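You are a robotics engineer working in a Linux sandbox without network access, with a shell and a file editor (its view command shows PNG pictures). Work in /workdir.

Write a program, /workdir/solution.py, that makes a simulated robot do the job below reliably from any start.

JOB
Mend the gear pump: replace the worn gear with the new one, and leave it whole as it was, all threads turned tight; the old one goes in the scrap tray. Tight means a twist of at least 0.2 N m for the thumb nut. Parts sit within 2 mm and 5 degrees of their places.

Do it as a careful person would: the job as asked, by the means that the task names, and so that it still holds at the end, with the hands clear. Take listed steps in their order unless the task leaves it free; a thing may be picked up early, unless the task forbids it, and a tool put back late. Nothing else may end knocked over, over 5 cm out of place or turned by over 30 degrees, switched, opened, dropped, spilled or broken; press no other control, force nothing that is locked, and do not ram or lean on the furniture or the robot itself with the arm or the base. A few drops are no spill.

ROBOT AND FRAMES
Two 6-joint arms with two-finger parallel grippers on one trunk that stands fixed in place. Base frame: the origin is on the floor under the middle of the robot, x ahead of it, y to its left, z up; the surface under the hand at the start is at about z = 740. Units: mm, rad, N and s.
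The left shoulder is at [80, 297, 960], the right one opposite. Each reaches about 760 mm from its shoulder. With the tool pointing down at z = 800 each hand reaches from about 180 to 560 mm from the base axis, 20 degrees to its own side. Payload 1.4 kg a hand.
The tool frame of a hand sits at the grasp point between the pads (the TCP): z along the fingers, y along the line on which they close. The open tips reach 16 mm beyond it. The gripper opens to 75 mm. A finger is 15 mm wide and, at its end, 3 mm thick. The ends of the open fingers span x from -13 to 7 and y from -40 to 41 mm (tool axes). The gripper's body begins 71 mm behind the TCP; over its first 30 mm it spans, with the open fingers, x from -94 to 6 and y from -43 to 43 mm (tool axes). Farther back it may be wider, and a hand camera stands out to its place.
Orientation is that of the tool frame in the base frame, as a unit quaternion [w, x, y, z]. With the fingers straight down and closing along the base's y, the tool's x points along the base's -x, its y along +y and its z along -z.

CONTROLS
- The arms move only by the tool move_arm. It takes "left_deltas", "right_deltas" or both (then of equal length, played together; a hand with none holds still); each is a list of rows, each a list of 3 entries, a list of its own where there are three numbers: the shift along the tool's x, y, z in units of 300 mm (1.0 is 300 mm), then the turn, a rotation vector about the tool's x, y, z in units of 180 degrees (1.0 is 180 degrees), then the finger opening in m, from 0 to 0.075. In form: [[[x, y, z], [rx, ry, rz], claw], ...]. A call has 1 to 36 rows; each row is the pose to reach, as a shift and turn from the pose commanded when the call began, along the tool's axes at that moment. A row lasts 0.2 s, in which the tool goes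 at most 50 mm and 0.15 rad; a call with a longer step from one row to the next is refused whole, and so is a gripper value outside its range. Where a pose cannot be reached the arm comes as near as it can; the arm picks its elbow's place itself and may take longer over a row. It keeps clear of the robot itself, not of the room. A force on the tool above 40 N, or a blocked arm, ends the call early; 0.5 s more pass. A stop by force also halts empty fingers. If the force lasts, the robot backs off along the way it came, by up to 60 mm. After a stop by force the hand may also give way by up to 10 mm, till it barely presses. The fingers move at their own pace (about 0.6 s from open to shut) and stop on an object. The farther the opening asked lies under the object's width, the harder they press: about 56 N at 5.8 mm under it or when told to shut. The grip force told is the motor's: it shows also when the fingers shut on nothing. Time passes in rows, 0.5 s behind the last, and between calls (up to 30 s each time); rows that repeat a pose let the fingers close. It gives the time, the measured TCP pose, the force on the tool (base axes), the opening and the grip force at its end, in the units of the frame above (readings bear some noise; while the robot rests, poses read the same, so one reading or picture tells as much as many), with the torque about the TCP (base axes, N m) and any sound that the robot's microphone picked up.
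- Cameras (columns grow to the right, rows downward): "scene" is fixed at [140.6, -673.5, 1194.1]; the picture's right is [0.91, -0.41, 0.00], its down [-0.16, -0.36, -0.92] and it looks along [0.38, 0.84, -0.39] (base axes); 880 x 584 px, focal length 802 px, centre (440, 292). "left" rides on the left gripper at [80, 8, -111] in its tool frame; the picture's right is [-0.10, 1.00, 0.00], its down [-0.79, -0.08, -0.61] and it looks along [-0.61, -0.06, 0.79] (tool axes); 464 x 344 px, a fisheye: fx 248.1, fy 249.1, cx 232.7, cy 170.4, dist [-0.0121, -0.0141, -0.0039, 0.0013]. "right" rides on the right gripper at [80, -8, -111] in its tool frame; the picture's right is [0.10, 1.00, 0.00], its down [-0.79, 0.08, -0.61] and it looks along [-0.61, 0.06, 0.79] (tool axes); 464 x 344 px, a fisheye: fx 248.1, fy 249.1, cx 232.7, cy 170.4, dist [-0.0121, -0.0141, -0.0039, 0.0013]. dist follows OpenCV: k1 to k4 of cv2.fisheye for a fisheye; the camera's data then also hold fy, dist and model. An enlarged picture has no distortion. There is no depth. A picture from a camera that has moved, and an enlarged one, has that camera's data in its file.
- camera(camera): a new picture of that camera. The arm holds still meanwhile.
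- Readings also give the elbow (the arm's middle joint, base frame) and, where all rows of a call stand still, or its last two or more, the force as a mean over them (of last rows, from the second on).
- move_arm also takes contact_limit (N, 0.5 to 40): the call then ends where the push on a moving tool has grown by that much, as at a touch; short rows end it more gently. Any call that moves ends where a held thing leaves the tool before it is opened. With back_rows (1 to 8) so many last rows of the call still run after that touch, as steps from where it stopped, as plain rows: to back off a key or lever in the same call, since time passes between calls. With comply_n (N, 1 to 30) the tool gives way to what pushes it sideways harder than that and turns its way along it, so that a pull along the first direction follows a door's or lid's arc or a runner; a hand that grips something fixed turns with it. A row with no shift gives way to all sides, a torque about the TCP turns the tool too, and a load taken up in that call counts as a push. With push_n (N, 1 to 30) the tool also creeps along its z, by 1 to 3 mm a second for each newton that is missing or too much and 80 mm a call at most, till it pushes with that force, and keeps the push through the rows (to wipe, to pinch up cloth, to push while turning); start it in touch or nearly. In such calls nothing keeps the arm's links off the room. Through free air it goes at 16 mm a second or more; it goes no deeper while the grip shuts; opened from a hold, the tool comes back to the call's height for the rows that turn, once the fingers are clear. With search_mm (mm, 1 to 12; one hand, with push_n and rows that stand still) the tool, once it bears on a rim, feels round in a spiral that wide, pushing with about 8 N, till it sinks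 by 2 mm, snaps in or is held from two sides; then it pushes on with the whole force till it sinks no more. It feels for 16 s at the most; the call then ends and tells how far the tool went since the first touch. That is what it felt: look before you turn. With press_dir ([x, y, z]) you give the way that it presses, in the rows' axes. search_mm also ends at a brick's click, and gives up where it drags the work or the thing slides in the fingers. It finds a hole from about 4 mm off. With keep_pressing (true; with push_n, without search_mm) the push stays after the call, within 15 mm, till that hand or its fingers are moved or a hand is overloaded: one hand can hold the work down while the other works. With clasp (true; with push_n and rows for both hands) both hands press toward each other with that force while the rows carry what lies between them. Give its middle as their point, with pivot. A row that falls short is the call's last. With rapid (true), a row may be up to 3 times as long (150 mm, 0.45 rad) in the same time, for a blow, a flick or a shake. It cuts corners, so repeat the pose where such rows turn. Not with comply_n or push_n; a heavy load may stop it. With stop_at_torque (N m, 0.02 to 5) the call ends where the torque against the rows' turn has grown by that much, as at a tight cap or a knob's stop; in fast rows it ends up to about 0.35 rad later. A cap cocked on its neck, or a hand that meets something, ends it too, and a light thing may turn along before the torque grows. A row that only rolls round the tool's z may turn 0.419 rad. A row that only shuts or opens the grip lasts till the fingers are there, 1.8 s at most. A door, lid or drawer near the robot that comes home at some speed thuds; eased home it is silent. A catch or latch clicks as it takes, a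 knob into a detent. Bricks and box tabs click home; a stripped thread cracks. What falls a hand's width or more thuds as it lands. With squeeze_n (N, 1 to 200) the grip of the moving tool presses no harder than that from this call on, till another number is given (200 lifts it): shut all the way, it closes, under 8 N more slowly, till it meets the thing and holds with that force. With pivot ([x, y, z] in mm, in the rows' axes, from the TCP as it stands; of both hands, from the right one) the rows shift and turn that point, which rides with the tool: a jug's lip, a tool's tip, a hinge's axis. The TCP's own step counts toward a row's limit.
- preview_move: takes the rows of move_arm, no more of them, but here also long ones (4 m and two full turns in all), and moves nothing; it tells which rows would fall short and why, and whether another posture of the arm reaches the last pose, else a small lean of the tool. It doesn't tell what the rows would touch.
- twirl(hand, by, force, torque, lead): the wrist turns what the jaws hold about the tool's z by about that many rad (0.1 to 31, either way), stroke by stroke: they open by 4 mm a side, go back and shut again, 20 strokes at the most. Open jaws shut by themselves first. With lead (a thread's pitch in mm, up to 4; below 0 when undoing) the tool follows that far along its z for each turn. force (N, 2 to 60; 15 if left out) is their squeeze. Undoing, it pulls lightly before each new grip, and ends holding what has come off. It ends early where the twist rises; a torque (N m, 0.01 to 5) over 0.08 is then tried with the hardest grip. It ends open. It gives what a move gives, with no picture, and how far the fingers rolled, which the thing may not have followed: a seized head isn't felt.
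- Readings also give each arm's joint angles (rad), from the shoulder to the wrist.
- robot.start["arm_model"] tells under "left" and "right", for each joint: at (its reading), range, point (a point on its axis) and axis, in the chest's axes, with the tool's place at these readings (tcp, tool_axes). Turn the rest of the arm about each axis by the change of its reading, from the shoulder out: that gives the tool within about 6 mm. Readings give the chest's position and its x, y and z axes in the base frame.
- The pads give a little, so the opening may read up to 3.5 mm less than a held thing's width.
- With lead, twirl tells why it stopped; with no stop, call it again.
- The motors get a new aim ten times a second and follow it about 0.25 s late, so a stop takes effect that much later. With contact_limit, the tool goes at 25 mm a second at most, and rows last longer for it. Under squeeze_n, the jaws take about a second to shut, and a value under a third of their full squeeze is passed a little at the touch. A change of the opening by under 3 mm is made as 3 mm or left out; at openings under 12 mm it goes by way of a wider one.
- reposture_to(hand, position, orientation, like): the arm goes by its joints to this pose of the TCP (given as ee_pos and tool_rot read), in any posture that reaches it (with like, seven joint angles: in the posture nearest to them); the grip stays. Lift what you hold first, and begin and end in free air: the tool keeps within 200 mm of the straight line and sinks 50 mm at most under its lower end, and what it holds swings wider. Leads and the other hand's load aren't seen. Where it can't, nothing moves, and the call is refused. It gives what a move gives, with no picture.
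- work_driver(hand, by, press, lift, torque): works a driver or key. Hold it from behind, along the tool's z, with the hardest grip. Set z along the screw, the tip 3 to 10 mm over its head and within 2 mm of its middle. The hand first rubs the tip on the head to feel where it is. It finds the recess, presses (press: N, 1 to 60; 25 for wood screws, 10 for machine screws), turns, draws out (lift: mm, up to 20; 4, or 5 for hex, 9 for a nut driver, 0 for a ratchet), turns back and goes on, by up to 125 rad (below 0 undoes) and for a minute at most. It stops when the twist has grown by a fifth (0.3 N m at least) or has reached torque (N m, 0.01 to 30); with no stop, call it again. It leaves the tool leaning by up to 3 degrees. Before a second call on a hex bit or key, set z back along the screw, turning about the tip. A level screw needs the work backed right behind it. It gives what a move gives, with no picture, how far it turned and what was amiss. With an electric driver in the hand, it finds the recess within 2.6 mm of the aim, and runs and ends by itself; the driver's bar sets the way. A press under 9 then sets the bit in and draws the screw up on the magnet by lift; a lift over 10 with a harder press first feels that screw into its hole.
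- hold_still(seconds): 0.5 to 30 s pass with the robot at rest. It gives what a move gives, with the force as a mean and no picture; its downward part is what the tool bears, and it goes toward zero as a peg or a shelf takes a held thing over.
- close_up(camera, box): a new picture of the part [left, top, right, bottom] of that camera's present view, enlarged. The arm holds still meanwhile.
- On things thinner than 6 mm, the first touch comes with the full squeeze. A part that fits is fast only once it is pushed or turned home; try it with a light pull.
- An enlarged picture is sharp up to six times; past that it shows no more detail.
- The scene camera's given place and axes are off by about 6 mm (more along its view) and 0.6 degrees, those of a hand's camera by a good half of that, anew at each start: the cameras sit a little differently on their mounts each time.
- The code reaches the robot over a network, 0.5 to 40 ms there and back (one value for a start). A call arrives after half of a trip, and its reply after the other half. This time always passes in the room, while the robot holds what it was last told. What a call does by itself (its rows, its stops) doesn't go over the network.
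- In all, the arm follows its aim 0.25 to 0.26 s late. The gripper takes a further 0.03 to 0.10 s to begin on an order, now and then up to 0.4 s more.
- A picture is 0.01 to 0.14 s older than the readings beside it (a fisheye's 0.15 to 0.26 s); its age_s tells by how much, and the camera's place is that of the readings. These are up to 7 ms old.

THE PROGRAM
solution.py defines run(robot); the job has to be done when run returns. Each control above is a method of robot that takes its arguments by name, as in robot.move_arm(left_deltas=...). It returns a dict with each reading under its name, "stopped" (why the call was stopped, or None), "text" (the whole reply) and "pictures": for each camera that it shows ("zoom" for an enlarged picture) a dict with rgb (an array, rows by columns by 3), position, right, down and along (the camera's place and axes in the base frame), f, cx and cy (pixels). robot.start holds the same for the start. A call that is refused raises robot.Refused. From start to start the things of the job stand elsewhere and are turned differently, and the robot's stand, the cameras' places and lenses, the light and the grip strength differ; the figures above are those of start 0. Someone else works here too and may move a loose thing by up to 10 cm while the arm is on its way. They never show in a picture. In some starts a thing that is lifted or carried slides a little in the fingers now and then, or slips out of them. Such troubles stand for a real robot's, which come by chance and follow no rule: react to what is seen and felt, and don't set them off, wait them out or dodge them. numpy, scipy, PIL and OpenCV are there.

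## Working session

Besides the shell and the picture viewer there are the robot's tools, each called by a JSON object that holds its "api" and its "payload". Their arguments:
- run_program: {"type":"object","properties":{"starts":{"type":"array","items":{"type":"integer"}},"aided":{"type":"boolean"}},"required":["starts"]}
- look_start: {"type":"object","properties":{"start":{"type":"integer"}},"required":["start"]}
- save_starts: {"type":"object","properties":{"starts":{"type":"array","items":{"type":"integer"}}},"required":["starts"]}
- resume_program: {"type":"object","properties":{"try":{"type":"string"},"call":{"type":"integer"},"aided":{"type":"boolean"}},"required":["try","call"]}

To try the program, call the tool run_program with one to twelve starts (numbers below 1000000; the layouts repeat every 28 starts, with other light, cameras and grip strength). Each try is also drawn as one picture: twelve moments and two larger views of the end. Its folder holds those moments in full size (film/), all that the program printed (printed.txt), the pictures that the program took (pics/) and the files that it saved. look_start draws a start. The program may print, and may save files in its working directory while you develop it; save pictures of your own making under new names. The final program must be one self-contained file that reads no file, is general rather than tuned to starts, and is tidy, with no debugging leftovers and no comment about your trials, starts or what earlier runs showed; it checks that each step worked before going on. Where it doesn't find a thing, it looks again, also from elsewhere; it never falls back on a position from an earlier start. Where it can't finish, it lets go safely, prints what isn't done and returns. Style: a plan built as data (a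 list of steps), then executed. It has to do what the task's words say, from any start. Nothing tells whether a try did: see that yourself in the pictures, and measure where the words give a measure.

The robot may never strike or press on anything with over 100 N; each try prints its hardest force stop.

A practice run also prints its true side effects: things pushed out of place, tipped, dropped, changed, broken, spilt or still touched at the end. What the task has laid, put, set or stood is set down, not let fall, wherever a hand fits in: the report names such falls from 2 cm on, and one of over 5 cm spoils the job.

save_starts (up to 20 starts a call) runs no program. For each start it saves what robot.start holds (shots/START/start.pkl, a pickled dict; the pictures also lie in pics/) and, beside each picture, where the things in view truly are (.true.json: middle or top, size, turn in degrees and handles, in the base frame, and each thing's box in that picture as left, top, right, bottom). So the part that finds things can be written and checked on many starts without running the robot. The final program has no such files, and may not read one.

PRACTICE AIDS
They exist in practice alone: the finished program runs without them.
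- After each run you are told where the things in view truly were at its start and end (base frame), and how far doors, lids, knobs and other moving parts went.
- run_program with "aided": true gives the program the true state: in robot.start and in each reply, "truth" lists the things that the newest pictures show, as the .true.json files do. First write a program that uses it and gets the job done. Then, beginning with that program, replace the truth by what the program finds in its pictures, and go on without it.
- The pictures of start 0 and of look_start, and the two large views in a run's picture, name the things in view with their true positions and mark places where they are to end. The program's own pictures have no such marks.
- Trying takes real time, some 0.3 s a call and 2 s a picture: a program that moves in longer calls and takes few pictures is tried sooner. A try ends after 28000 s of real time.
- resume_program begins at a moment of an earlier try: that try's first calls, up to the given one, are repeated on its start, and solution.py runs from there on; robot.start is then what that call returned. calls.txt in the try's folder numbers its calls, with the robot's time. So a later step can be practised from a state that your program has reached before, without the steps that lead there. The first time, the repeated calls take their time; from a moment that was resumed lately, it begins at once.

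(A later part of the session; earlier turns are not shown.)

```bash
cd /workdir/dev; cat steps.py main.py devrun.py go.sh build.sh
```

```text
# ---------------------------------------------------------------- the job

THREAD, HEAD, TIGHT = 6.0, 19.5, 0.45


class Job(Bench):
    """The steps of the repair. Each can be begun anew from whatever state a trouble has left."""

    def ready_hands(self):
        for arm in (self.right, self.left):
            self.park(arm)
            for yaw in (0.5, -0.5, 0):
                arm.pause()
                if arm.calibrate():
                    break
                arm.move(tool_pose(arm.aim[:3, 3], yaw, EASY_PITCH))

    def over_pump(self, off, yaw, reach=10):
        arm = self.left
        self.travel(arm, arm.within_reach(tool_pose(self.pump.frame[:3, 3] + off, yaw, EASY_PITCH)), 75)
        return self.sight(arm, reach)

    def find_pump(self):
        arm = self.left
        arm.landmark, self.pump.lost = None, True
        for vantage in VANTAGES:
            self.scan(arm, vantage, [self.holder, self.pump])
            if not self.pump.lost:
                break
        else:
            raise Trouble("the pump was not found")
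        self.holder.lost = True
        arm.set_landmark(self.pump.frame)
        self.sight(arm, 30)
        views = [self.over_pump(off, yaw, 14) for off, yaw in
                 (((-50, 0, 170), 0), ((-40, 70, 140), -1.1), ((-40, -70, 140), 0.9), ((-30, 0, 130), 0))]
        if sum(view is not None for view in views) < 3:
            raise Trouble("the pump was not seen well")

    def survey(self):
        wanted = [self.tray, self.holder, self.new_gear]
        x, y = self.pump.frame[:2, 3]
        for count, vantage in enumerate([(x - 170, y + 200), (x - 170, y), (x - 170, y - 200), (x - 70, y - 260)] + VANTAGES):
            self.scan(self.left, vantage, wanted)
            if count >= 3 and not any(thing.lost for thing in wanted):
                break
        for thing in (self.tray, self.new_gear):
            if thing.lost:
                self.find(self.right, thing)
        self.note_clutter()
        Image.fromarray(np.uint8(np.dstack([self.clutter, (self.bare_votes > 0) * 120, self.clutter * 0]))[::-1, ::-1]).save('map.png')  #DEV

    def lay_out_new_gear(self):
        self.bring_near(self.left, self.new_gear, Seat(self.pump, pose([0, 0, 75]), 0), range(0, 30, 5))

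    def sweep(self, stud):
        """The pitch, and the least and greatest yaw, with which the left hand can turn the nut on a stud."""
        arm, head, best = self.left, apply(self.pump.frame, [*stud, NUT_SEAT + HEAD]), (0, None)
        yaws = arm.bearing(head) + np.radians(np.arange(-130, 131, 5))
        for pitch in np.radians([15, 20, 25, 30]):
            fits = [min(arm.slack(tool_pose(head + rise * UP, yaw, pitch, 9.5)) for rise in (-5, 30)) > 7 for yaw in yaws]
            runs, count = ndimage.label(fits)
            for run in range(1, count + 1):
                if np.sum(runs == run) > best[0] + 6:
                    best = np.sum(runs == run), (pitch, *yaws[runs == run][[0, -1]])
        if best[1] is None:
            raise Trouble("a thumb nut is out of reach")
        return best[1]

    def stroke(self, nut, pitch, start, end, **options):
        """Turns the held nut from one yaw to another, following the thread; returns why it stopped early, if it did."""
        arm, rise = self.left, (end - start) / (2 * np.pi)
        stopped = arm.move(nut.grasp(end, pitch, rise), depth=9.5, **options)
        nut.seat = raised(nut.seat, (arm.heading(arm.tool) - start) / (2 * np.pi))
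        self.update_pump()
        return stopped

    def grip_nut(self, nut, yaw, pitch):
        arm, nut.grip = self.left, NUT_GRIPS[0]
        self.travel(arm, nut.grasp(yaw, pitch, 32), 75)
        if self.sight(arm) is None:
            raise Trouble("the pump was not seen well")
        arm.settle(nut.grasp(yaw, pitch, 18), opening=36, within=2.5, height=4)
        arm.settle(nut.grasp(yaw, pitch), pace=8, height=1.2)
        self.close_on(arm, nut)

    def regrip(self, nut, yaw, pitch):
        arm = self.left
        arm.held, arm.effort = None, np.zeros(3)
        arm.grip(36)
        arm.settle(nut.grasp(yaw, pitch), depth=9.5, within=3.5, height=2.5)
        self.close_on(arm, nut)

    def unscrew(self, index):
        arm, nut = self.left, self.nuts[index]
        if nut.seat is not None:
            pitch, low, high = self.sweep(STUDS[index])
            log('sweep', np.degrees([pitch, low, high]))  #DEV
            self.grip_nut(nut, low, pitch)
            for _ in range(int(2.2 * THREAD * 2 * np.pi / (high - low))):
                start = arm.tool
                arm.effort = 3.5 * UP * (nut.seat[2, 3] > NUT_SEAT + THREAD / 2)
                self.stroke(nut, pitch, low, high)
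                log(f'  stroke z {nut.seat[2, 3]:.1f} rose {arm.tool[2, 3] - start[2, 3]:.1f}', dd(difference(arm.tool, arm.aim)), arm.force, arm.torque)  #DEV
                if arm.tool[2, 3] - start[2, 3] > 5:
                    break
                nut.seat[2, 3] = min(nut.seat[2, 3], NUT_SEAT + THREAD)
                self.regrip(nut, low, pitch)
            else:
                raise Trouble("a thumb nut does not come off")
            arm.effort = nut.kind.weight * UP
            arm.settle(nut.grasp(high, pitch, 18), pace=4, within=3, height=4)
            nut.seat = None
            self.update_pump()
            self.put_aside(arm)

    def lift_off(self, name, side):
        """Moves a part from the pump to where the arm on that side can fetch it."""
        thing = getattr(self, name)
        if thing.seat is not None and not self.pass_on(thing, getattr(self, side)):
            raise Trouble(f"the {thing.name} can't be moved aside")

    def gear_in(self, view, bore):
        """The fit of the gear in a bore, in the pump's frame, and how brown the gear's face is."""
        blockers = self.left.fingers() + [(HOUSING, self.pump.frame)]
        guesses = [self.pump.frame @ upright([*bore, GEAR_SEAT], yaw) for yaw in np.radians(range(0, 30, 5))]
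        fit = search([view], self.worn_gear.parts, guesses, 1, (0.6, 0.6, 0.6, 1, 1, 6), blockers, 1, 6, (1, 0.6, 0.35))
        face = apply(self.pump.frame, np.c_[arc(*bore, 12), np.full(36, PLATE_SEAT)])
        red, _, blue = np.log(np.median(sample(view.rgb, view.project(face)[None])[0], 0) + 8.0)
        shot(f'bore{bore[1]}', view, self.worn_gear.parts, fit, blockers)  #DEV
        log(f'  bore {bore} {fit.score:.2f} {fit.count} phase {np.degrees(yaw_of(inverse(self.pump.frame) @ fit.frame)):.1f} brown {red - blue:.2f}')  #DEV
        return upright([*bore, GEAR_SEAT], yaw_of(inverse(self.pump.frame) @ fit.frame)), fit.score, red - blue

    def views_of_gears(self):
        for off, yaw in (((-20, 0, 120), 0), ((10, 0, 110), 0.3), ((0, 30, 120), -1.0), ((0, -30, 120), 1.0)):
            view = self.over_pump(off, yaw)
            if view is not None:
                yield view

    def tell_gears_apart(self):
        for view in self.views_of_gears():
            sound, worn = sorted((self.gear_in(view, bore) for bore in BORES), key=lambda gear: gear[2])
            if worn[2] - sound[2] > 0.15 and min(worn[1], sound[1]) > 0.4:
                self.worn_gear.seat, self.sound_gear.seat = worn[0], sound[0]
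                return self.update_pump()
        raise Trouble("the worn gear can't be told from the sound one")

    def in_tray(self):
        gear = self.worn_gear
        local = apply(inverse(self.tray.frame) @ gear.frame, GEAR.centre)
        return not gear.lost and np.all(np.abs(local) < [60, 45, 34])

    def scrap_worn_gear(self):
        arm, gear = self.right, self.worn_gear
        self.make_ready(arm)
        if not self.in_tray():
            way = self.bring_near(arm, gear, Spot(self.tray.frame[:3, 3] + 4 * UP))
            self.make_ready(arm)
            self.take(arm, gear, way)
            self.travel(arm, raised(way.goal, 40))
            if self.sight(arm, 25) is None:
                raise Trouble("the scrap tray has moved")
            self.set_down(arm, Spot(self.tray.frame[:3, 3] + 4 * UP), way.goal)
            self.travel(arm, arm.within_reach(raised(arm.aim, 70)), 75)
            gear.lost = not self.look(arm, gear)
        if not self.in_tray():
            raise Trouble("the worn gear is not seen in the scrap tray")

    def height_over(self, seat):
        arm = self.left
        return (arm.tool @ arm.hold)[2, 3] - seat.point[2]

    def line_up(self, seat, rough):
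        """Brings the held thing just over its seat by sight; returns the tool's pose for the thing seated."""
        arm, entry = self.left, self.left.held.kind.entry
        for count in range(5):
            self.sight(arm)
            self.check_grip(arm)
            goal = self.goal_at(arm, seat, rough)
            miss = difference(seat.frame_for(arm.held, arm.tool @ arm.hold), arm.tool @ arm.hold)
            log('  line up', dd(miss))  #DEV
            off = np.linalg.norm(miss[:2]) + 25 * abs(miss[5])
            if count == 4 or (off < 0.7 + 0.2 * count and np.linalg.norm(miss[3:5]) < 0.03 and -miss[2] < entry + 6):
                return goal
            if off > 3:
                arm.settle(raised(goal, max(-miss[2], entry + 4)), pace=6)
            arm.settle(raised(goal, entry + 3.5), pace=6, within=0.6, height=1.2)

    def slide_in(self, seat, goal, end):
        """Lowers the held thing in short steps, against its drift, and stirs it where it catches; tells if it got down."""
        arm, kind = self.left, self.left.held.kind
        stalls, push = 0, 0.0
        while stalls < 9 and self.height_over(seat) > end + 1.5:
            height = self.height_over(seat)
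            entered = height < kind.entry - 2.5
            if entered:
                goal = shifted(goal, (arm.tool[:3, 3] - goal[:3, 3]) * [0.5, 0.5, 0])
            arm.goal = arm.read_for(raised(goal, max(end, height - (4 if entered else 2))))
            stir = arc(0, 0, 0.25 * stalls)[::4] * (-1) ** stalls if stalls > 2 else []
            arm.exert(*[[x, y, kind.weight - push] for x, y in [*stir, (0, 0), (0, 0)]])
            miss = difference(arm.goal, arm.read)
            arm.trim += miss * [0.5, 0.5, 0, 0.5, 0.5, 0.5] * (not entered)
            sank = height - self.height_over(seat)
            log(f'  slide stalls {stalls} push {push:.1f} height {self.height_over(seat):.1f}', dd(-miss), arm.force)  #DEV
            stalls += sank < 0.7
            push = min(push + 0.5, 1.5 + entered) if sank < 0.7 else max(push - 0.3 * (sank > 3), 0)
        return self.height_over(seat) <= end + 1.5

    def insert(self, seat, rough, end):
        """Lets the held thing slide into its seat, down to the height end over it."""
        arm, thing = self.left, self.left.held
        self.travel(arm, raised(self.goal_at(arm, seat, rough), seat.hover))
        for _ in range(6):
            goal = self.line_up(seat, rough)
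            trim = arm.trim.copy()
            if self.slide_in(seat, goal, end):
                return
            arm.trim, arm.effort = trim, thing.kind.weight * UP
            arm.settle(raised(goal, thing.kind.entry + 6), pace=4, within=2, height=3)
        raise Trouble(f"the {thing.name} does not go into its place")

    def lies_in(self, thing, local):
        """Looks whether a part lies in the pump as it should; if not, it counts as lost."""
        thing.seat, thing.astray = local, False
        self.update_pump()
        for off, yaw in (((-50, 0, 110), 0), ((-40, 50, 110), -0.9), ((-40, -50, 110), 0.9)):
            view = self.over_pump(off, yaw)
            if view is not None:
                guesses = [self.pump.frame @ raised(local, rise) for rise in (0, 4, 9, 15, 22)]
                blockers = self.blockers(self.left, thing)
                fit = search([view], thing.parts, guesses, 2, (0.7, 0.7, 3, 2, 2, 4), blockers, 1, 8, FINE)
                shot('seated', view, thing.parts, fit, blockers)  #DEV
                fit.frame = inverse(self.pump.frame) @ fit.frame
                log(f'  seated {thing.name} {fit.score:.2f} {fit.count}', dd(difference(fit.frame, local)))  #DEV
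                if (fit.score > 0.42 and abs(fit.frame[2, 3] - local[2, 3]) < 2 and tilt_of(fit.frame) < 3
                        and self.is_likely(self.left, thing, thing.frame, [view], blockers)):
                    return True
        thing.seat, thing.lost, thing.astray = None, True, True
        self.update_pump()
        return False

    def fit_part(self, thing, local, period):
        arm, seat = self.left, Seat(self.pump, local, period)
        way = self.bring_near(arm, thing, seat, range(0, 35, 5))
        self.take(arm, thing, way)
        self.insert(seat, way.goal, 0)
        arm.exert(-2 * UP)
        log(f'  home {self.height_over(seat):.1f}')  #DEV
        self.let_go(arm)
        if not self.lies_in(thing, local):
            raise Trouble(f"the {thing.name} does not lie as it should")

    def fit_new_gear(self):
        for view in self.views_of_gears():
            seat, score, _ = self.gear_in(view, self.sound_gear.seat[:2, 3])
            if score > 0.4:
                self.sound_gear.seat = seat
                break
        sound = self.sound_gear.seat
        self.fit_part(self.new_gear, upright([0, -sound[1, 3], GEAR_SEAT], np.pi / 12 - yaw_of(sound)), np.pi / 6)

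    def put_back(self, name, height):
        self.fit_part(getattr(self, name), pose([0, 0, height]), 2 * np.pi)

    def has_caught(self):
        """Tries the held nut with a light pull."""
        arm = self.left
        before = arm.tool[2, 3]
        arm.exert(3.5 * UP, 3.5 * UP)
        rise = arm.tool[2, 3] - before
        log(f'  pull rose {rise:.1f}')  #DEV
        if rise > 3.5:
            arm.exert(*np.outer([2, 1, 0, -1, -2, -2.5], UP))
        else:
            arm.exert(np.zeros(3))
        return rise <= 3.5

    def start_nut(self, index):
        """Sets a nut on its stud and turns it till its thread has caught."""
        arm, nut = self.left, self.nuts[index]
        pitch, low, high = self.sweep(STUDS[index])
        seat = Seat(self.pump, pose([*STUDS[index], NUT_SEAT]), 0)
        self.take(arm, nut, self.bring_near(arm, nut, seat, [np.degrees(pitch)]))
        self.insert(seat, tool_pose(seat.point + HEAD * UP, high, pitch, 9.5), THREAD)
        for _ in range(4):
            nut.seat, arm.effort = raised(seat.local, THREAD), -2.5 * UP
            self.update_pump()
            self.stroke(nut, pitch, high, low, stop_at_torque=0.25)
            if self.has_caught():
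                return self.regrip(nut, high, pitch)
            if self.height_over(seat) > THREAD + 3:
                break
            self.regrip(nut, high, pitch)
        nut.seat = None
        self.update_pump()
        raise Trouble("the thread of a thumb nut does not catch")

    def screw_on(self, index):
        """Runs a nut down its stud till it meets the cover."""
        arm, nut = self.left, self.nuts[index]
        pitch, low, high = self.sweep(STUDS[index])
        if nut.seat is None:
            self.start_nut(index)
        else:
            self.grip_nut(nut, high, pitch)
        stops = 0
        while nut.seat[2, 3] > NUT_SEAT - 3:
            arm.effort = -2 * UP
            stops = stops + 1 if self.stroke(nut, pitch, high, low, stop_at_torque=0.25) else 0
            log(f'  stroke z {nut.seat[2, 3]:.1f} tool {arm.tool[2, 3]:.1f}', dd(difference(arm.tool, arm.aim)), arm.force, arm.torque, stops)  #DEV
            if stops and nut.seat[2, 3] < NUT_SEAT + 0.4 * stops + 0.1:
                self.let_go(arm)
                nut.seat[2, 3] = NUT_SEAT
                return self.update_pump()
            if stops == 3:
                break
            self.regrip(nut, high, pitch)
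        self.let_go(arm)
        nut.seat[2, 3] = NUT_SEAT + THREAD / 3
        self.unscrew(index)
        raise Trouble("a thumb nut does not run down as it should")

    def tighten(self, index):
        """Turns a nut on in small steps, till the twist is well over what is asked for, friction of the joints included."""
        arm, nut = self.left, self.nuts[index]
        pitch, low, high = self.sweep(STUDS[index])
        first = min(high, (low + high) / 2 + 0.7)
        self.grip_nut(nut, first, pitch)
        for _ in range(4):
            yaw, twists = first, [0, 0]
            while yaw > max(low + 0.1, first - 2):
                yaw -= np.clip(TIGHT - twists[-1], 0.15, 0.4) / 2.5
                arm.move(nut.grasp(yaw, pitch), depth=9.5)
                lag = arm.heading(arm.tool) - yaw
                twists.append((arm.torque[2] + 10 * lag) / 2)
                log(f'  twist {np.degrees(first - yaw):.0f} {twists[-1]:.2f} lag {np.degrees(lag):.1f}', arm.torque, arm.force, arm.width)  #DEV
                if min(twists[-2:]) > TIGHT:
                    return self.let_go(arm)
            self.regrip(nut, first, pitch)
        raise Trouble("a thumb nut does not get tight")

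    def clear_hands(self):
        for arm in (self.left, self.right):
            self.park(arm)

    def empty_hands(self):
        for arm in (self.left, self.right):
            if arm.held and arm.held.seat is not None:
                self.let_go(arm)
            elif arm.held:
                self.put_aside(arm)

    def recover(self):
        """Brings things back in order after a trouble: the hands empty, and each loose part known and on the table."""
        self.empty_hands()
        for thing in (self.new_gear, self.worn_gear, self.plate, self.cover, *self.nuts):
            if thing.astray and thing.seat is not None:
                self.lies_in(thing, thing.seat)
            if thing.frame is not None and (thing.lost or thing.astray):
                self.find(self.left if thing.frame[1, 3] > -60 else self.right, thing)
                scrapped = thing is self.worn_gear and self.in_tray()
                if thing.astray and not scrapped and not self.pass_on(thing, self.left):
                    raise Trouble(f"the {thing.name} lies where it can't be gripped")
                thing.astray = False


CROSSWISE = (0, 2, 1, 3)
PLAN = [
    ("get the hands ready", Job.ready_hands),
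    ("find the pump", Job.find_pump),
    ("find the new gear, the tray and free places", Job.survey),
    ("stand the new gear up within reach", Job.lay_out_new_gear),
    *[(f"take off thumb nut {index + 1}", Job.unscrew, index) for index in range(4)],
    ("take off the cover", Job.lift_off, "cover", "left"),
    ("take off the wear plate", Job.lift_off, "plate", "left"),
    ("tell the worn gear from the sound one", Job.tell_gears_apart),
    ("take out the worn gear", Job.lift_off, "worn_gear", "right"),
    ("put the worn gear in the scrap tray", Job.scrap_worn_gear),
    ("fit the new gear", Job.fit_new_gear),
    ("put the wear plate back", Job.put_back, "plate", PLATE_SEAT),
    ("put the cover back", Job.put_back, "cover", COVER_SEAT),
    *[(f"screw on thumb nut {index + 1}", Job.screw_on, index) for index in CROSSWISE],
    *[(f"tighten thumb nut {index + 1}", Job.tighten, index) for index in CROSSWISE],
    ("take the hands clear", Job.clear_hands),
]

TRIES = 6


def carry_out(job, robot, label, action, *args):
    """Tries a step of the plan till it has worked; tells if it did."""
    for _ in range(TRIES):
        try:
            job.recover()
            action(job, *args)
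            return True
        except (Trouble, robot.Refused, ValueError, cv2.error) as trouble:
            log('TROUBLE', trouble); isinstance(trouble, Trouble) or log(__import__('traceback').format_exc())  #DEV
            print(f"While trying to {label}: {trouble}.")
    return False


def run(robot):
    robot = Counting(robot)  #DEV
    job = Job(robot)
    for index, step in enumerate(PLAN):
        mark(job, index); log('STEP', index, step[0], 'call', _R[0].n, 't', _R[0].t)  #DEV
        if not carry_out(job, robot, *step):
            for leave in (job.empty_hands, job.clear_hands):
                try:
                    leave()
                except (Trouble, robot.Refused) as trouble:
                    print(f"While leaving off: {trouble}.")
            print("Not done:", "; ".join(step[0] for step in PLAN[index:]))
            return
    print("The pump is mended, and the worn gear is in the scrap tray.")

_STEP=[0];_DROPS={}
def play(job, first, last):
    for index in range(first, last):
        mark(job, index); log('STEP', index, PLAN[index][0], 'call', _R[0].n, 't', _R[0].t); _STEP[0]=index
        if not carry_out(job, _R[0], *PLAN[index]):
            print('FAILED at', index); return
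    mark(job, last)
_send=Arm.send
def _dropping(self, commands, opening=None, **options):
    thing=self.held;when=_DROPS.get(_STEP[0])
    if thing is not None and when is not None and thing.seat is None:
        if not hasattr(thing,'t1') or thing.t1[0]!=_STEP[0]: thing.t1=(_STEP[0],0)
        rows=thing.t1[1];thing.t1=(_STEP[0],rows+len(commands))
        if rows+len(commands)>when:
            del _DROPS[_STEP[0]];k=max(1,when-rows)
            _send(self,commands[:k],opening,**options);self.held=None
            _send(self,commands[k-1:k],min(75,self.width+14));_send(self,commands[k-1:k],0);self.held=thing
            self.check_hold()
    return _send(self,commands,opening,**options)
Arm.send=_dropping
def upgrade(job):
    for t in job.things:
        t.astray=getattr(t,'astray',False)
        if not isinstance(getattr(t,'grip',None),tuple): t.grip=t.kind.grips[0]
    for a in (job.left,job.right):
        if not hasattr(a,'table_colours'): a.table_colours=[np.zeros(3)]
    if job.clutter.shape!=CELLS.shape[:2]: job.clutter,job.bare_votes=(np.pad(a,((0,0),(50,10))) for a in (job.clutter,job.bare_votes))
    return job
#!/bin/bash
# go.sh new LAST [DROPS] | go.sh RUN CALL LAST [DROPS] [FIRST]
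cd /workdir/dev
if [ "$1" = new ]; then echo -e "def run(robot):\n    rng = np.random.default_rng(int(robot.start['pictures']['left']['rgb'].sum()))\n    _DROPS.update(${3:-[]}); job = Job(Counting(robot)); log('DROPS', _DROPS)\n    play(job, 0, $2)" > /tmp/r.py
else echo -e "def run(robot):\n    job, index = restore(robot, '$1', $2); _DROPS.update(${4:-[]})\n    play(upgrade(job), ${5:-index}, $3)" > /tmp/r.py; fi
./build.sh job.py steps.py main.py devrun.py /tmp/r.py; python -m pyflakes ../solution.py 2>/dev/null | grep -v "imported but\|redefinition"
cd /tmp; python -c "import runpy; runpy.run_path('/workdir/solution.py')" && echo built
#!/bin/bash
cd /workdir/dev; cat geo.py shapes.py vision.py arm.py things.py dbg.py log.py "$@" > ../solution.py
```

```bash
cd /workdir/dev; cat things.py vision.py
```

```text
# ---------------------------------------------------------------- things

# A grip suits a range of tilts (degrees). The fingers open by play more than its width, close at a height on the
# thing's axis, across that axis unless endwise, and their tips reach below that point.
Grip = namedtuple("Grip", "tilts height width below endwise play", defaults=[False, 20])

# tint: hue against the table's (redness, blueness); period: the turn after which it looks the same;
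# rests: the tilts in which it can lie; weight in N; grips: the best first; entry: how far it slides into its seat.
Kind = namedtuple("Kind", "shape tint period rests weight grips entry", defaults=[(0,), 0, [None], 0])
BLUE, RED, BRASS, BROWN, BEIGE, GREY = (-0.08, 0.12), (0.3, -0.02), (0.07, -0.22), (0.15, -0.15), (0.05, -0.11), None
NUT_GRIPS = [Grip((0, 135), 19.5, 25, 8), Grip((135, 180), 7, 15, 5), Grip((15, 150), 19.5, 25, 3), Grip((55, 125), 12, 24, 7, True)]
GEAR_GRIPS = [Grip((0, 60), 46, 12, 11), Grip((60, 180), 21, 41, 10), Grip((15, 130), 44, 12, 4), Grip((40, 180), 21, 41, 3),
              Grip((120, 180), 5, 12, 3)]
KINDS = {
    "pump": Kind(HOUSING, BLUE, np.pi),
    "gear holder": Kind(HOLDER, BLUE, np.pi),
    "scrap tray": Kind(TRAY, RED, np.pi),
    "cover": Kind(COVER, GREY, np.pi, (0,), 5.0, [Grip((0, 90), 18.5, 26, 8.5)], 20),
    "wear plate": Kind(PLATE, BEIGE, np.pi, (0,), 1.0, [Grip((0, 90), 5.5, 56, 3.5)], 28),
    "thumb nut": Kind(NUT, BRASS, 0, (0, 71, 90, 180), 0.6, NUT_GRIPS, 12),
    "new gear": Kind(GEAR, BRASS, np.pi / 6, (0, 38, 90, 123), 2.3, GEAR_GRIPS, 20),
}
KINDS["worn gear"] = KINDS["new gear"]._replace(tint=BROWN)
KINDS["sound gear"] = KINDS["new gear"]._replace(tint=GREY)


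class Thing:
    """frame is where it was last seen, and seat its pose in the pump for as long as it sits there.

    It is astray from a fall till it rests on the bare table or in the hand again.
    """

    def __init__(self, name, seat=None):
        self.name, self.kind, self.seat = name, KINDS[name], seat
        self.shape, self.round = self.kind.shape, self.kind.period < 1
        self.parts = [(self.shape, pose())]
        self.frame, self.grip = None, self.kind.grips[0]
        self.lost, self.astray = seat is None, False

    def resting(self, axes, point):
        """Its frame when it rests with these axes on a level top, with its centre over point."""
        centre, lowest = axes @ self.shape.centre, (self.shape.points @ axes[2]).min()
        return pose(np.asarray(point) - [centre[0], centre[1], lowest if axes[2, 2] < 0.99 else 0], axes)

    def poses(self, point):
        """All the ways in which it may rest at a point, in coarse steps."""
        for tilt in np.radians(self.kind.rests):
            yaws = np.radians(range(0, 360, 15)) if np.sin(tilt) > 0.1 else [0]
            for yaw in yaws:
                for phase in np.arange(0, self.kind.period or 0.1, np.radians(15 if yaw or tilt else 7.5)):
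                    yield self.resting(turn([0, 0, yaw]) @ turn([0, tilt, 0]) @ turn([0, 0, phase]), point)

    def tumbles(self):
        """All the ways in which a fall may have left it turned, in coarse steps."""
        for tilt in np.radians(range(0, 181 if self.round else 76, 15)):
            for lean in np.linspace(0, 2 * np.pi, max(1, int(24 * np.sin(tilt))), endpoint=False):
                for spin in np.arange(0, max(self.kind.period - 0.1, 0.1), np.radians(15)):
                    yield turn([tilt * np.cos(lean), tilt * np.sin(lean), 0]) @ turn([0, 0, spin])

    def cloud(self, frame):
        return apply(frame, np.vstack([apply(place, shape.points[::3]) for shape, place in self.parts]))

    def grips(self):
        """The grips that suit it as it lies: with wide open fingers first, then for tight places."""
        suited = [grip for grip in self.kind.grips if grip.tilts[0] <= tilt_of(self.frame) <= grip.tilts[1]]
        return [grip._replace(play=play) for grip in suited for play in (20, 9)]

    def opening(self):
        return min(75, self.grip.width + self.grip.play)

    def grasp(self, yaw, pitch, rise=0.0):
        """The tool's pose for taking it, with the yaw nearest to the given one at which the fingers fit it."""
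        depth = 16 - (self.grip.below - max(6.5 * np.sin(pitch), -4 * np.sin(pitch))) / np.cos(pitch)
        lean = None
        if not self.round:
            yaw += wrap(yaw_of(self.frame) + np.pi / 2 - yaw, np.pi)
            lean = self.frame[:3, :3] @ turn([0, 0, -yaw_of(self.frame)]) if tilt_of(self.frame) > 3 else None
        elif 15 < tilt_of(self.frame) < 165:
            yaw += wrap(np.arctan2(self.frame[1, 2], self.frame[0, 2]) + self.grip.endwise * np.pi / 2 - yaw, np.pi)
        return pose(apply(self.frame, [0, 0, self.grip.height]), lean) @ tool_pose(rise * UP, yaw, pitch, depth)


class Spot:
    """A place on a level top, where a thing is to rest at a tilt (degrees), turned in any way."""

    period, hover = 0, 30

    def __init__(self, point, tilt=0):
        self.point, self.tilt = np.array(point, float), tilt

    def frame_for(self, thing, frame):
        hinge = unit(cross(UP, frame[:3, 2]))
        return thing.resting(turn(hinge * np.radians(self.tilt - tilt_of(frame))) @ frame[:3, :3], self.point)


class Seat:
    """A part's pose in the pump; it also fits there when turned by a multiple of period."""

    def __init__(self, pump, local, period):
        self.pump, self.local, self.period = pump, local, period
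        self.hover = 80 - local[2, 3]

    @property
    def point(self):
        return apply(self.pump.frame, self.local[:3, 3])

    def frame_for(self, thing, frame):
        off = wrap(yaw_of(self.pump.frame @ self.local) - yaw_of(frame), self.period) if self.period else 0
        return upright(self.point, yaw_of(frame) + off)


# ---------------------------------------------------------------- the table from above

CELL = 4.0
CELLS = np.stack(np.meshgrid(np.arange(160, 740, CELL), np.arange(-620, 640, CELL), [TABLE], indexing="ij"), -1)[:, :, 0]


def log_colours(view):
    return np.log(cv2.GaussianBlur(view.rgb.astype(np.float32), (0, 0), 0.8) + 8)


def uncovered(view, clouds):
    """For each pixel, whether none of the convex clouds of points covers it."""
    free = np.ones(view.rgb.shape[:2], np.uint8)
    for cloud in clouds:
        cv2.fillConvexPoly(free, cv2.convexHull(np.rint(view.project(cloud)).astype(np.int32)), 0)
    return cv2.erode(free, np.ones((7, 7), np.uint8)).astype(np.float32)


def table_colour(view, hidden):
    pixels = view.project(CELLS[8:-40:3, 50:-10:3])
    return np.median(sample(log_colours(view), pixels)[sample(uncovered(view, hidden), pixels) > 0.9], 0)


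def tints(view, table, hidden=()):
    """For each pixel: redness, blueness and lightness against the table's colour, and whether it is free of the hidden clouds."""
    colour = log_colours(view) - table
    return np.dstack([colour[..., 0] - colour[..., 1], colour[..., 2] - colour[..., 1], colour.mean(2), uncovered(view, hidden)])


def from_above(view, image, height):
    return sample(image, view.project(CELLS + height * UP))


def looks_bare(tint):
    return (np.hypot(tint[..., 0], tint[..., 1]) < 0.05) & (tint[..., 2] > -0.4) & (tint[..., 2] < 0.25)


def colour_match(tint, kind):
    along = tint[..., :2] @ unit(kind.tint)
    return np.clip(along / np.linalg.norm(kind.tint), 0, 1) * (along > 0.85 * np.hypot(tint[..., 0], tint[..., 1]))


def colour_share(views, table, thing, frame, blockers):
    """Which share of what the views show of a thing in this frame has its colour."""
    matches = [[]]
    for view in views:
        points, _ = visible_edges(view, thing.parts, frame, blockers)
        if len(points):
            tint = sample(tints(view, table), view.project(apply(frame, 0.8 * points + 0.2 * thing.shape.centre))[None])[0]
            matches.append(np.hypot(tint[:, 0], tint[:, 1]) < 0.07 if thing.kind.tint is GREY else colour_match(tint, thing.kind) > 0.4)
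    return np.concatenate(matches).sum() / max(1, sum(map(len, matches)))


def likely_places(view, tint, kind, allowed, keep=3):
    """In which of the allowed cells a thing of this kind may lie, going by its colour and size: the best points first."""
    if kind.tint is GREY:
        match = np.clip(np.abs(tint[..., 2] - cv2.blur(tint[..., 2], (61, 61))) / 0.15, 0, 1)
    else:
        match = colour_match(tint, kind)
    match = from_above(view, (match * tint[..., 3]).astype(np.float32), min(kind.shape.centre[2], 22))
    half = kind.shape.box[1, :2] - 3
    steps = np.arange(-np.ceil(half.max() / CELL) - 6, np.ceil(half.max() / CELL) + 7) * CELL
    offsets = np.stack(np.meshgrid(steps, steps, indexing="ij"), -1)
    yaws = np.radians(np.arange(-90, 90, 10)) if kind.period > 1 else [0.0]
    scores = []
    for yaw in yaws:
        beyond = (np.abs(offsets @ turn([0, 0, yaw])[:2, :2]) - half).max(-1)
        inside, around = beyond < 0, (beyond > 6) & (beyond < 20)
        scores.append(cv2.filter2D(match, -1, inside / inside.sum() - around / around.sum(), borderType=cv2.BORDER_CONSTANT))
    best = np.max(scores, 0)
    peaks = np.argwhere((best >= cv2.dilate(best, np.ones((11, 11), np.uint8))) & (best > 0.15) & allowed)
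    peaks = sorted(map(tuple, peaks), key=lambda cell: -best[cell])[:keep]
    return [CELLS[cell] for cell in peaks]


def hand_clouds(tool, opening):
    """The hand as three convex clouds of points: its body and its fingers."""
    points = hand_points(opening)
    fingers = points[(points[:, 2] > -53) & (np.abs(points[:, 1]) < opening / 2 + 25)]
    body = box_points((-98, -54, -100), (8, 54, -64), (4, 6, 2))
    return [apply(tool, cloud) for cloud in (body, fingers[fingers[:, 1] >= 0], fingers[fingers[:, 1] <= 0])]


# ---------------------------------------------------------------- pictures

class View:
    """A picture with its camera's lens and its place in the room."""

    def __init__(self, picture, place):
        self.rgb, self.place = picture.get("rgb"), place
        self.focal = np.array([picture["f"], picture.get("fy", picture["f"])], float)
        self.middle = np.array([picture["cx"], picture["cy"]], float)
        self.dist = picture.get("dist")
        self.eye = place[:3, 3]
        self.tensors, self.weights = {}, 1.0

    def heeding(self, weights):
        """The same picture, with its edges counting only as much as each pixel's weight."""
        view = copy.copy(self)
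        view.tensors, view.weights = {}, weights
        return view

    def seen_from(self, place):
        """The same picture, with the camera's place given in another frame."""
        view = copy.copy(self)
        view.place, view.eye = place, place[:3, 3]
        return view

    def bend(self, angle):
        return 1 + sum(k * angle ** (2 * n + 2) for n, k in enumerate(self.dist))

    def project(self, points):
        local = (np.asarray(points, float) - self.eye) @ self.place[:3, :3]
        if self.dist is None:
            return local[..., :2] / np.maximum(local[..., 2:], 1) * self.focal + self.middle
        off = np.linalg.norm(local[..., :2], axis=-1, keepdims=True) + 1e-9
        angle = np.minimum(np.arctan2(off, local[..., 2:]), 1.5)
        return local[..., :2] / off * angle * self.bend(angle) * self.focal + self.middle

    def rays(self, pixels):
        flat = (np.asarray(pixels, float) - self.middle) / self.focal
        if self.dist is None:
            local = np.concatenate([flat, np.ones_like(flat[..., :1])], -1)
        else:
            angle = off = np.linalg.norm(flat, axis=-1, keepdims=True) + 1e-9
            for _ in range(6):
                angle = off / self.bend(angle)
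            local = np.concatenate([flat / off * np.sin(angle), np.cos(angle)], -1)
        return unit(local) @ self.place[:3, :3].T

    def at_height(self, pixels, z):
        rays = self.rays(pixels)
        return self.eye + rays * (z - self.eye[2]) / np.minimum(rays[..., 2:], -1e-3)

    def shows(self, pixels, margin=3):
        height, width = self.rgb.shape[:2]
        return np.all((pixels > margin) & (pixels < [width - 1 - margin, height - 1 - margin]), -1)

    def scale(self, point):
        """Pixels to the millimetre at a point."""
        return self.focal[0] / np.linalg.norm(point - self.eye)

    def tensor(self, blur):
        if blur not in self.tensors:
            smooth = cv2.GaussianBlur(np.sqrt(self.rgb.astype(np.float32) + 12) * 24, (0, 0), blur)
            smooth += 0.7 * (smooth - smooth.mean(2, keepdims=True))
            gx, gy = (cv2.Sobel(smooth, cv2.CV_32F, *order, ksize=3) * (blur / 8) for order in ((1, 0), (0, 1)))
            self.tensors[blur] = np.dstack([part.mean(2) * self.weights ** 2 for part in (gx * gx - gy * gy, 2 * gx * gy)])
        return self.tensors[blur]

    def edge_strength(self, pixels, normals, blur):
        """How sharply the colour changes along the normals; below zero where it changes more across them."""
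        values = sample(self.tensor(blur), pixels)
        nx, ny = normals[..., 0], normals[..., 1]
        along = values[..., 0] * (nx * nx - ny * ny) + values[..., 1] * 2 * nx * ny
        return np.sign(along) * np.sqrt(np.abs(along))


def sample(image, pixels):
    grid = (np.asarray(pixels) - 0.5).astype(np.float32).reshape(-1, pixels.shape[-2], 2)
    values = cv2.remap(image, grid, None, cv2.INTER_LINEAR)
    return values.reshape(pixels.shape[:-1] + image.shape[2:])


def visible_edges(view, parts, frame, blockers):
    """The edge points of parts (pairs of shape and pose within frame) that the view can see, in that frame."""
    eye = apply(inverse(frame), view.eye)
    points, tangents = [], []
    for shape, place in parts:
        own, along = shape.edges(apply(inverse(place), eye))
        points.append(apply(place, own))
        tangents.append(along @ place[:3, :3].T)
    points, tangents = np.vstack(points), np.vstack(tangents)
    world = apply(frame, points)
    seen = view.shows(view.project(world))
    for shape, place in [(shape, frame @ place) for shape, place in parts] + list(blockers):
        back = inverse(place)
        seen[seen] = ~shape.hides(apply(back, world[seen]), apply(back, view.eye))
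    return points[seen], tangents[seen]


def image_edges(view, frame, points, tangents):
    pixels = view.project(apply(frame, points))
    along = unit(view.project(apply(frame, points + 0.2 * tangents)) - pixels)
    return pixels, along[..., ::-1] * [1, -1]


def nudged(frame, change, centre):
    """The frame shifted by change[:3] and turned by change[3:] about its point centre (room axes)."""
    axes = turn(change[3:]) @ frame[:3, :3]
    return pose(apply(frame, centre) + change[:3] - axes @ centre, axes)


def edge_candidates(view, pixels, normals, reach, blur, keep=5):
    offsets = np.arange(-np.ceil(reach) - 1, np.ceil(reach) + 1.5)
    strength = view.edge_strength(pixels[:, None] + offsets[:, None] * normals[:, None], normals[:, None], blur).clip(0)
    before, here, after = strength[:, :-2], strength[:, 1:-1], strength[:, 2:]
    peak = (here > before) & (here >= after)
    weight = np.where(peak, here ** 2 / (here ** 2 + 3.0 ** 2) * np.minimum(1, 0.6 + here / 40), 0)
    where = offsets[1:-1] + np.where(peak, 0.5 * (after - before) / (2 * here - before - after + 1e-6), 0)
    best = np.argsort(-weight, 1)[:, :keep]
    return np.take_along_axis(where, best, 1), np.take_along_axis(weight, best, 1)


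class Fit:
    def __init__(self, frame, score=0.0, count=0, centre=None, information=None):
        self.frame, self.score, self.count, self.centre, self.information = frame, score, count, centre, information


def align(views, parts, frame, prior, spread, blockers=(), widths=(2.5, 1.2, 0.6, 0.35)):
    """Moves frame till the parts' edges lie on the edges in the views.

    prior is the expected frame and spread its doubt (three shifts in mm, three turns in degrees).
    The score tells which share of the visible edge points found an edge.
    """
    centre = np.mean([apply(place, shape.centre) for shape, place in parts], 0)
    stiffness = np.diag(1 / np.r_[spread[:3], np.radians(spread[3:])] ** 2)
    fit = Fit(frame)
    for stage, width in enumerate(widths):
        if stage % 2 == 0:
            edges = [visible_edges(view, parts, frame, blockers) for view in views]
        slopes, places, weights, blurs = [], [], [], []
        for view, (points, tangents) in zip(views, edges):
            if len(points) < 5:
                continue
            scale = view.scale(apply(frame, centre))
            pixels, normals = image_edges(view, frame, points, tangents)
            moved = [view.project(apply(nudged(frame, step, centre), points)) for step in np.eye(6) * 1e-3]
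            slopes.append(np.sum((np.array(moved) - pixels) * normals, 2).T * 1e3 / scale)
            blur = 1.0 if scale < 4 else 1.6
            where, weight = edge_candidates(view, pixels, normals, max(3 * width * scale, 4), blur)
            places.append(where / scale)
            weights.append(weight)
            blurs.append(np.full((len(points), 1), 0.5 / scale))
        if not slopes:
            return Fit(frame)
        slopes, places, weights, blurs = (np.vstack(item) for item in (slopes, places, weights, blurs))
        drift = np.r_[apply(frame, centre) - apply(prior, centre), turn_vector(frame[:3, :3] @ prior[:3, :3].T)]
        change = np.zeros(6)
        for sigma in width * np.array([1, 1, 0.9, 0.8, 0.7, 0.7]):
            variance = sigma ** 2 + blurs ** 2
            match = weights * np.exp(-(places - (slopes @ change)[:, None]) ** 2 / (2 * variance))
            share = match / (match.sum(1, keepdims=True) + 0.15) / (variance * 6)
            information = slopes.T @ (slopes * share.sum(1, keepdims=True))
            change = np.linalg.solve(information + stiffness, slopes.T @ (share * places).sum(1) - stiffness @ drift)
        frame = nudged(frame, change, centre)
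        near = np.exp(-(places - (slopes @ change)[:, None]) ** 2 / (2 * (0.4 ** 2 + blurs ** 2)))
        fit = Fit(frame, float((weights * near).max(1).mean()), len(slopes), centre, information)
    return fit


def shift_scores(view, parts, frame, shifts, blockers, step, most=160):
    """How well the parts' edges meet the view's at each shift of frame, blurred to suit the step between the shifts."""
    points, tangents = visible_edges(view, parts, frame, blockers)
    if len(points) < 10:
        return np.zeros(len(shifts), np.float32)
    pick = np.linspace(0, len(points) - 1, min(len(points), most)).astype(int)
    _, normals = image_edges(view, frame, points[pick], tangents[pick])
    world = apply(frame, points[pick])
    blur = float(np.clip(np.round(0.6 * step * view.scale(world.mean(0))), 1, 6))
    strength = view.edge_strength(view.project(world + shifts[:, None]), normals, blur)
    return (strength / (np.abs(strength) + 4)).mean(1).astype(np.float32)


def best_shifts(view, parts, frame, reach, blockers=(), step=1.5, most=160):
    """The level shifts of frame, within reach, at which its edges best meet the view's: (score, frame) pairs."""
    line = np.arange(-np.ceil(reach / step), np.ceil(reach / step) + 1) * step
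    shifts = np.stack(np.meshgrid(line, line, [0.0]), -1).reshape(-1, 3)
    scores = shift_scores(view, parts, frame, shifts, blockers, step, most).reshape(len(line), -1)
    peaks = np.flatnonzero((scores >= cv2.dilate(scores, np.ones((5, 5), np.uint8))) & (scores > 0))
    return [(scores.flat[k], shifted(frame, shifts[k])) for k in peaks[np.argsort(-scores.flat[peaks])][:3]]


def search(views, parts, guesses, reach, spread, blockers=(), step=1.5, tries=4, widths=(2.5, 1.2, 0.6, 0.35)):
    """The best fit near any of the guessed frames."""
    starts = [item for guess in guesses for item in best_shifts(views[0], parts, guess, reach, blockers, step)]
    starts.sort(key=lambda item: -item[0])
    fits = [align(views, parts, frame, frame, spread, blockers, widths) for _, frame in starts[:tries]]
    return max(fits, key=lambda fit: fit.score, default=Fit(guesses[0]))
```

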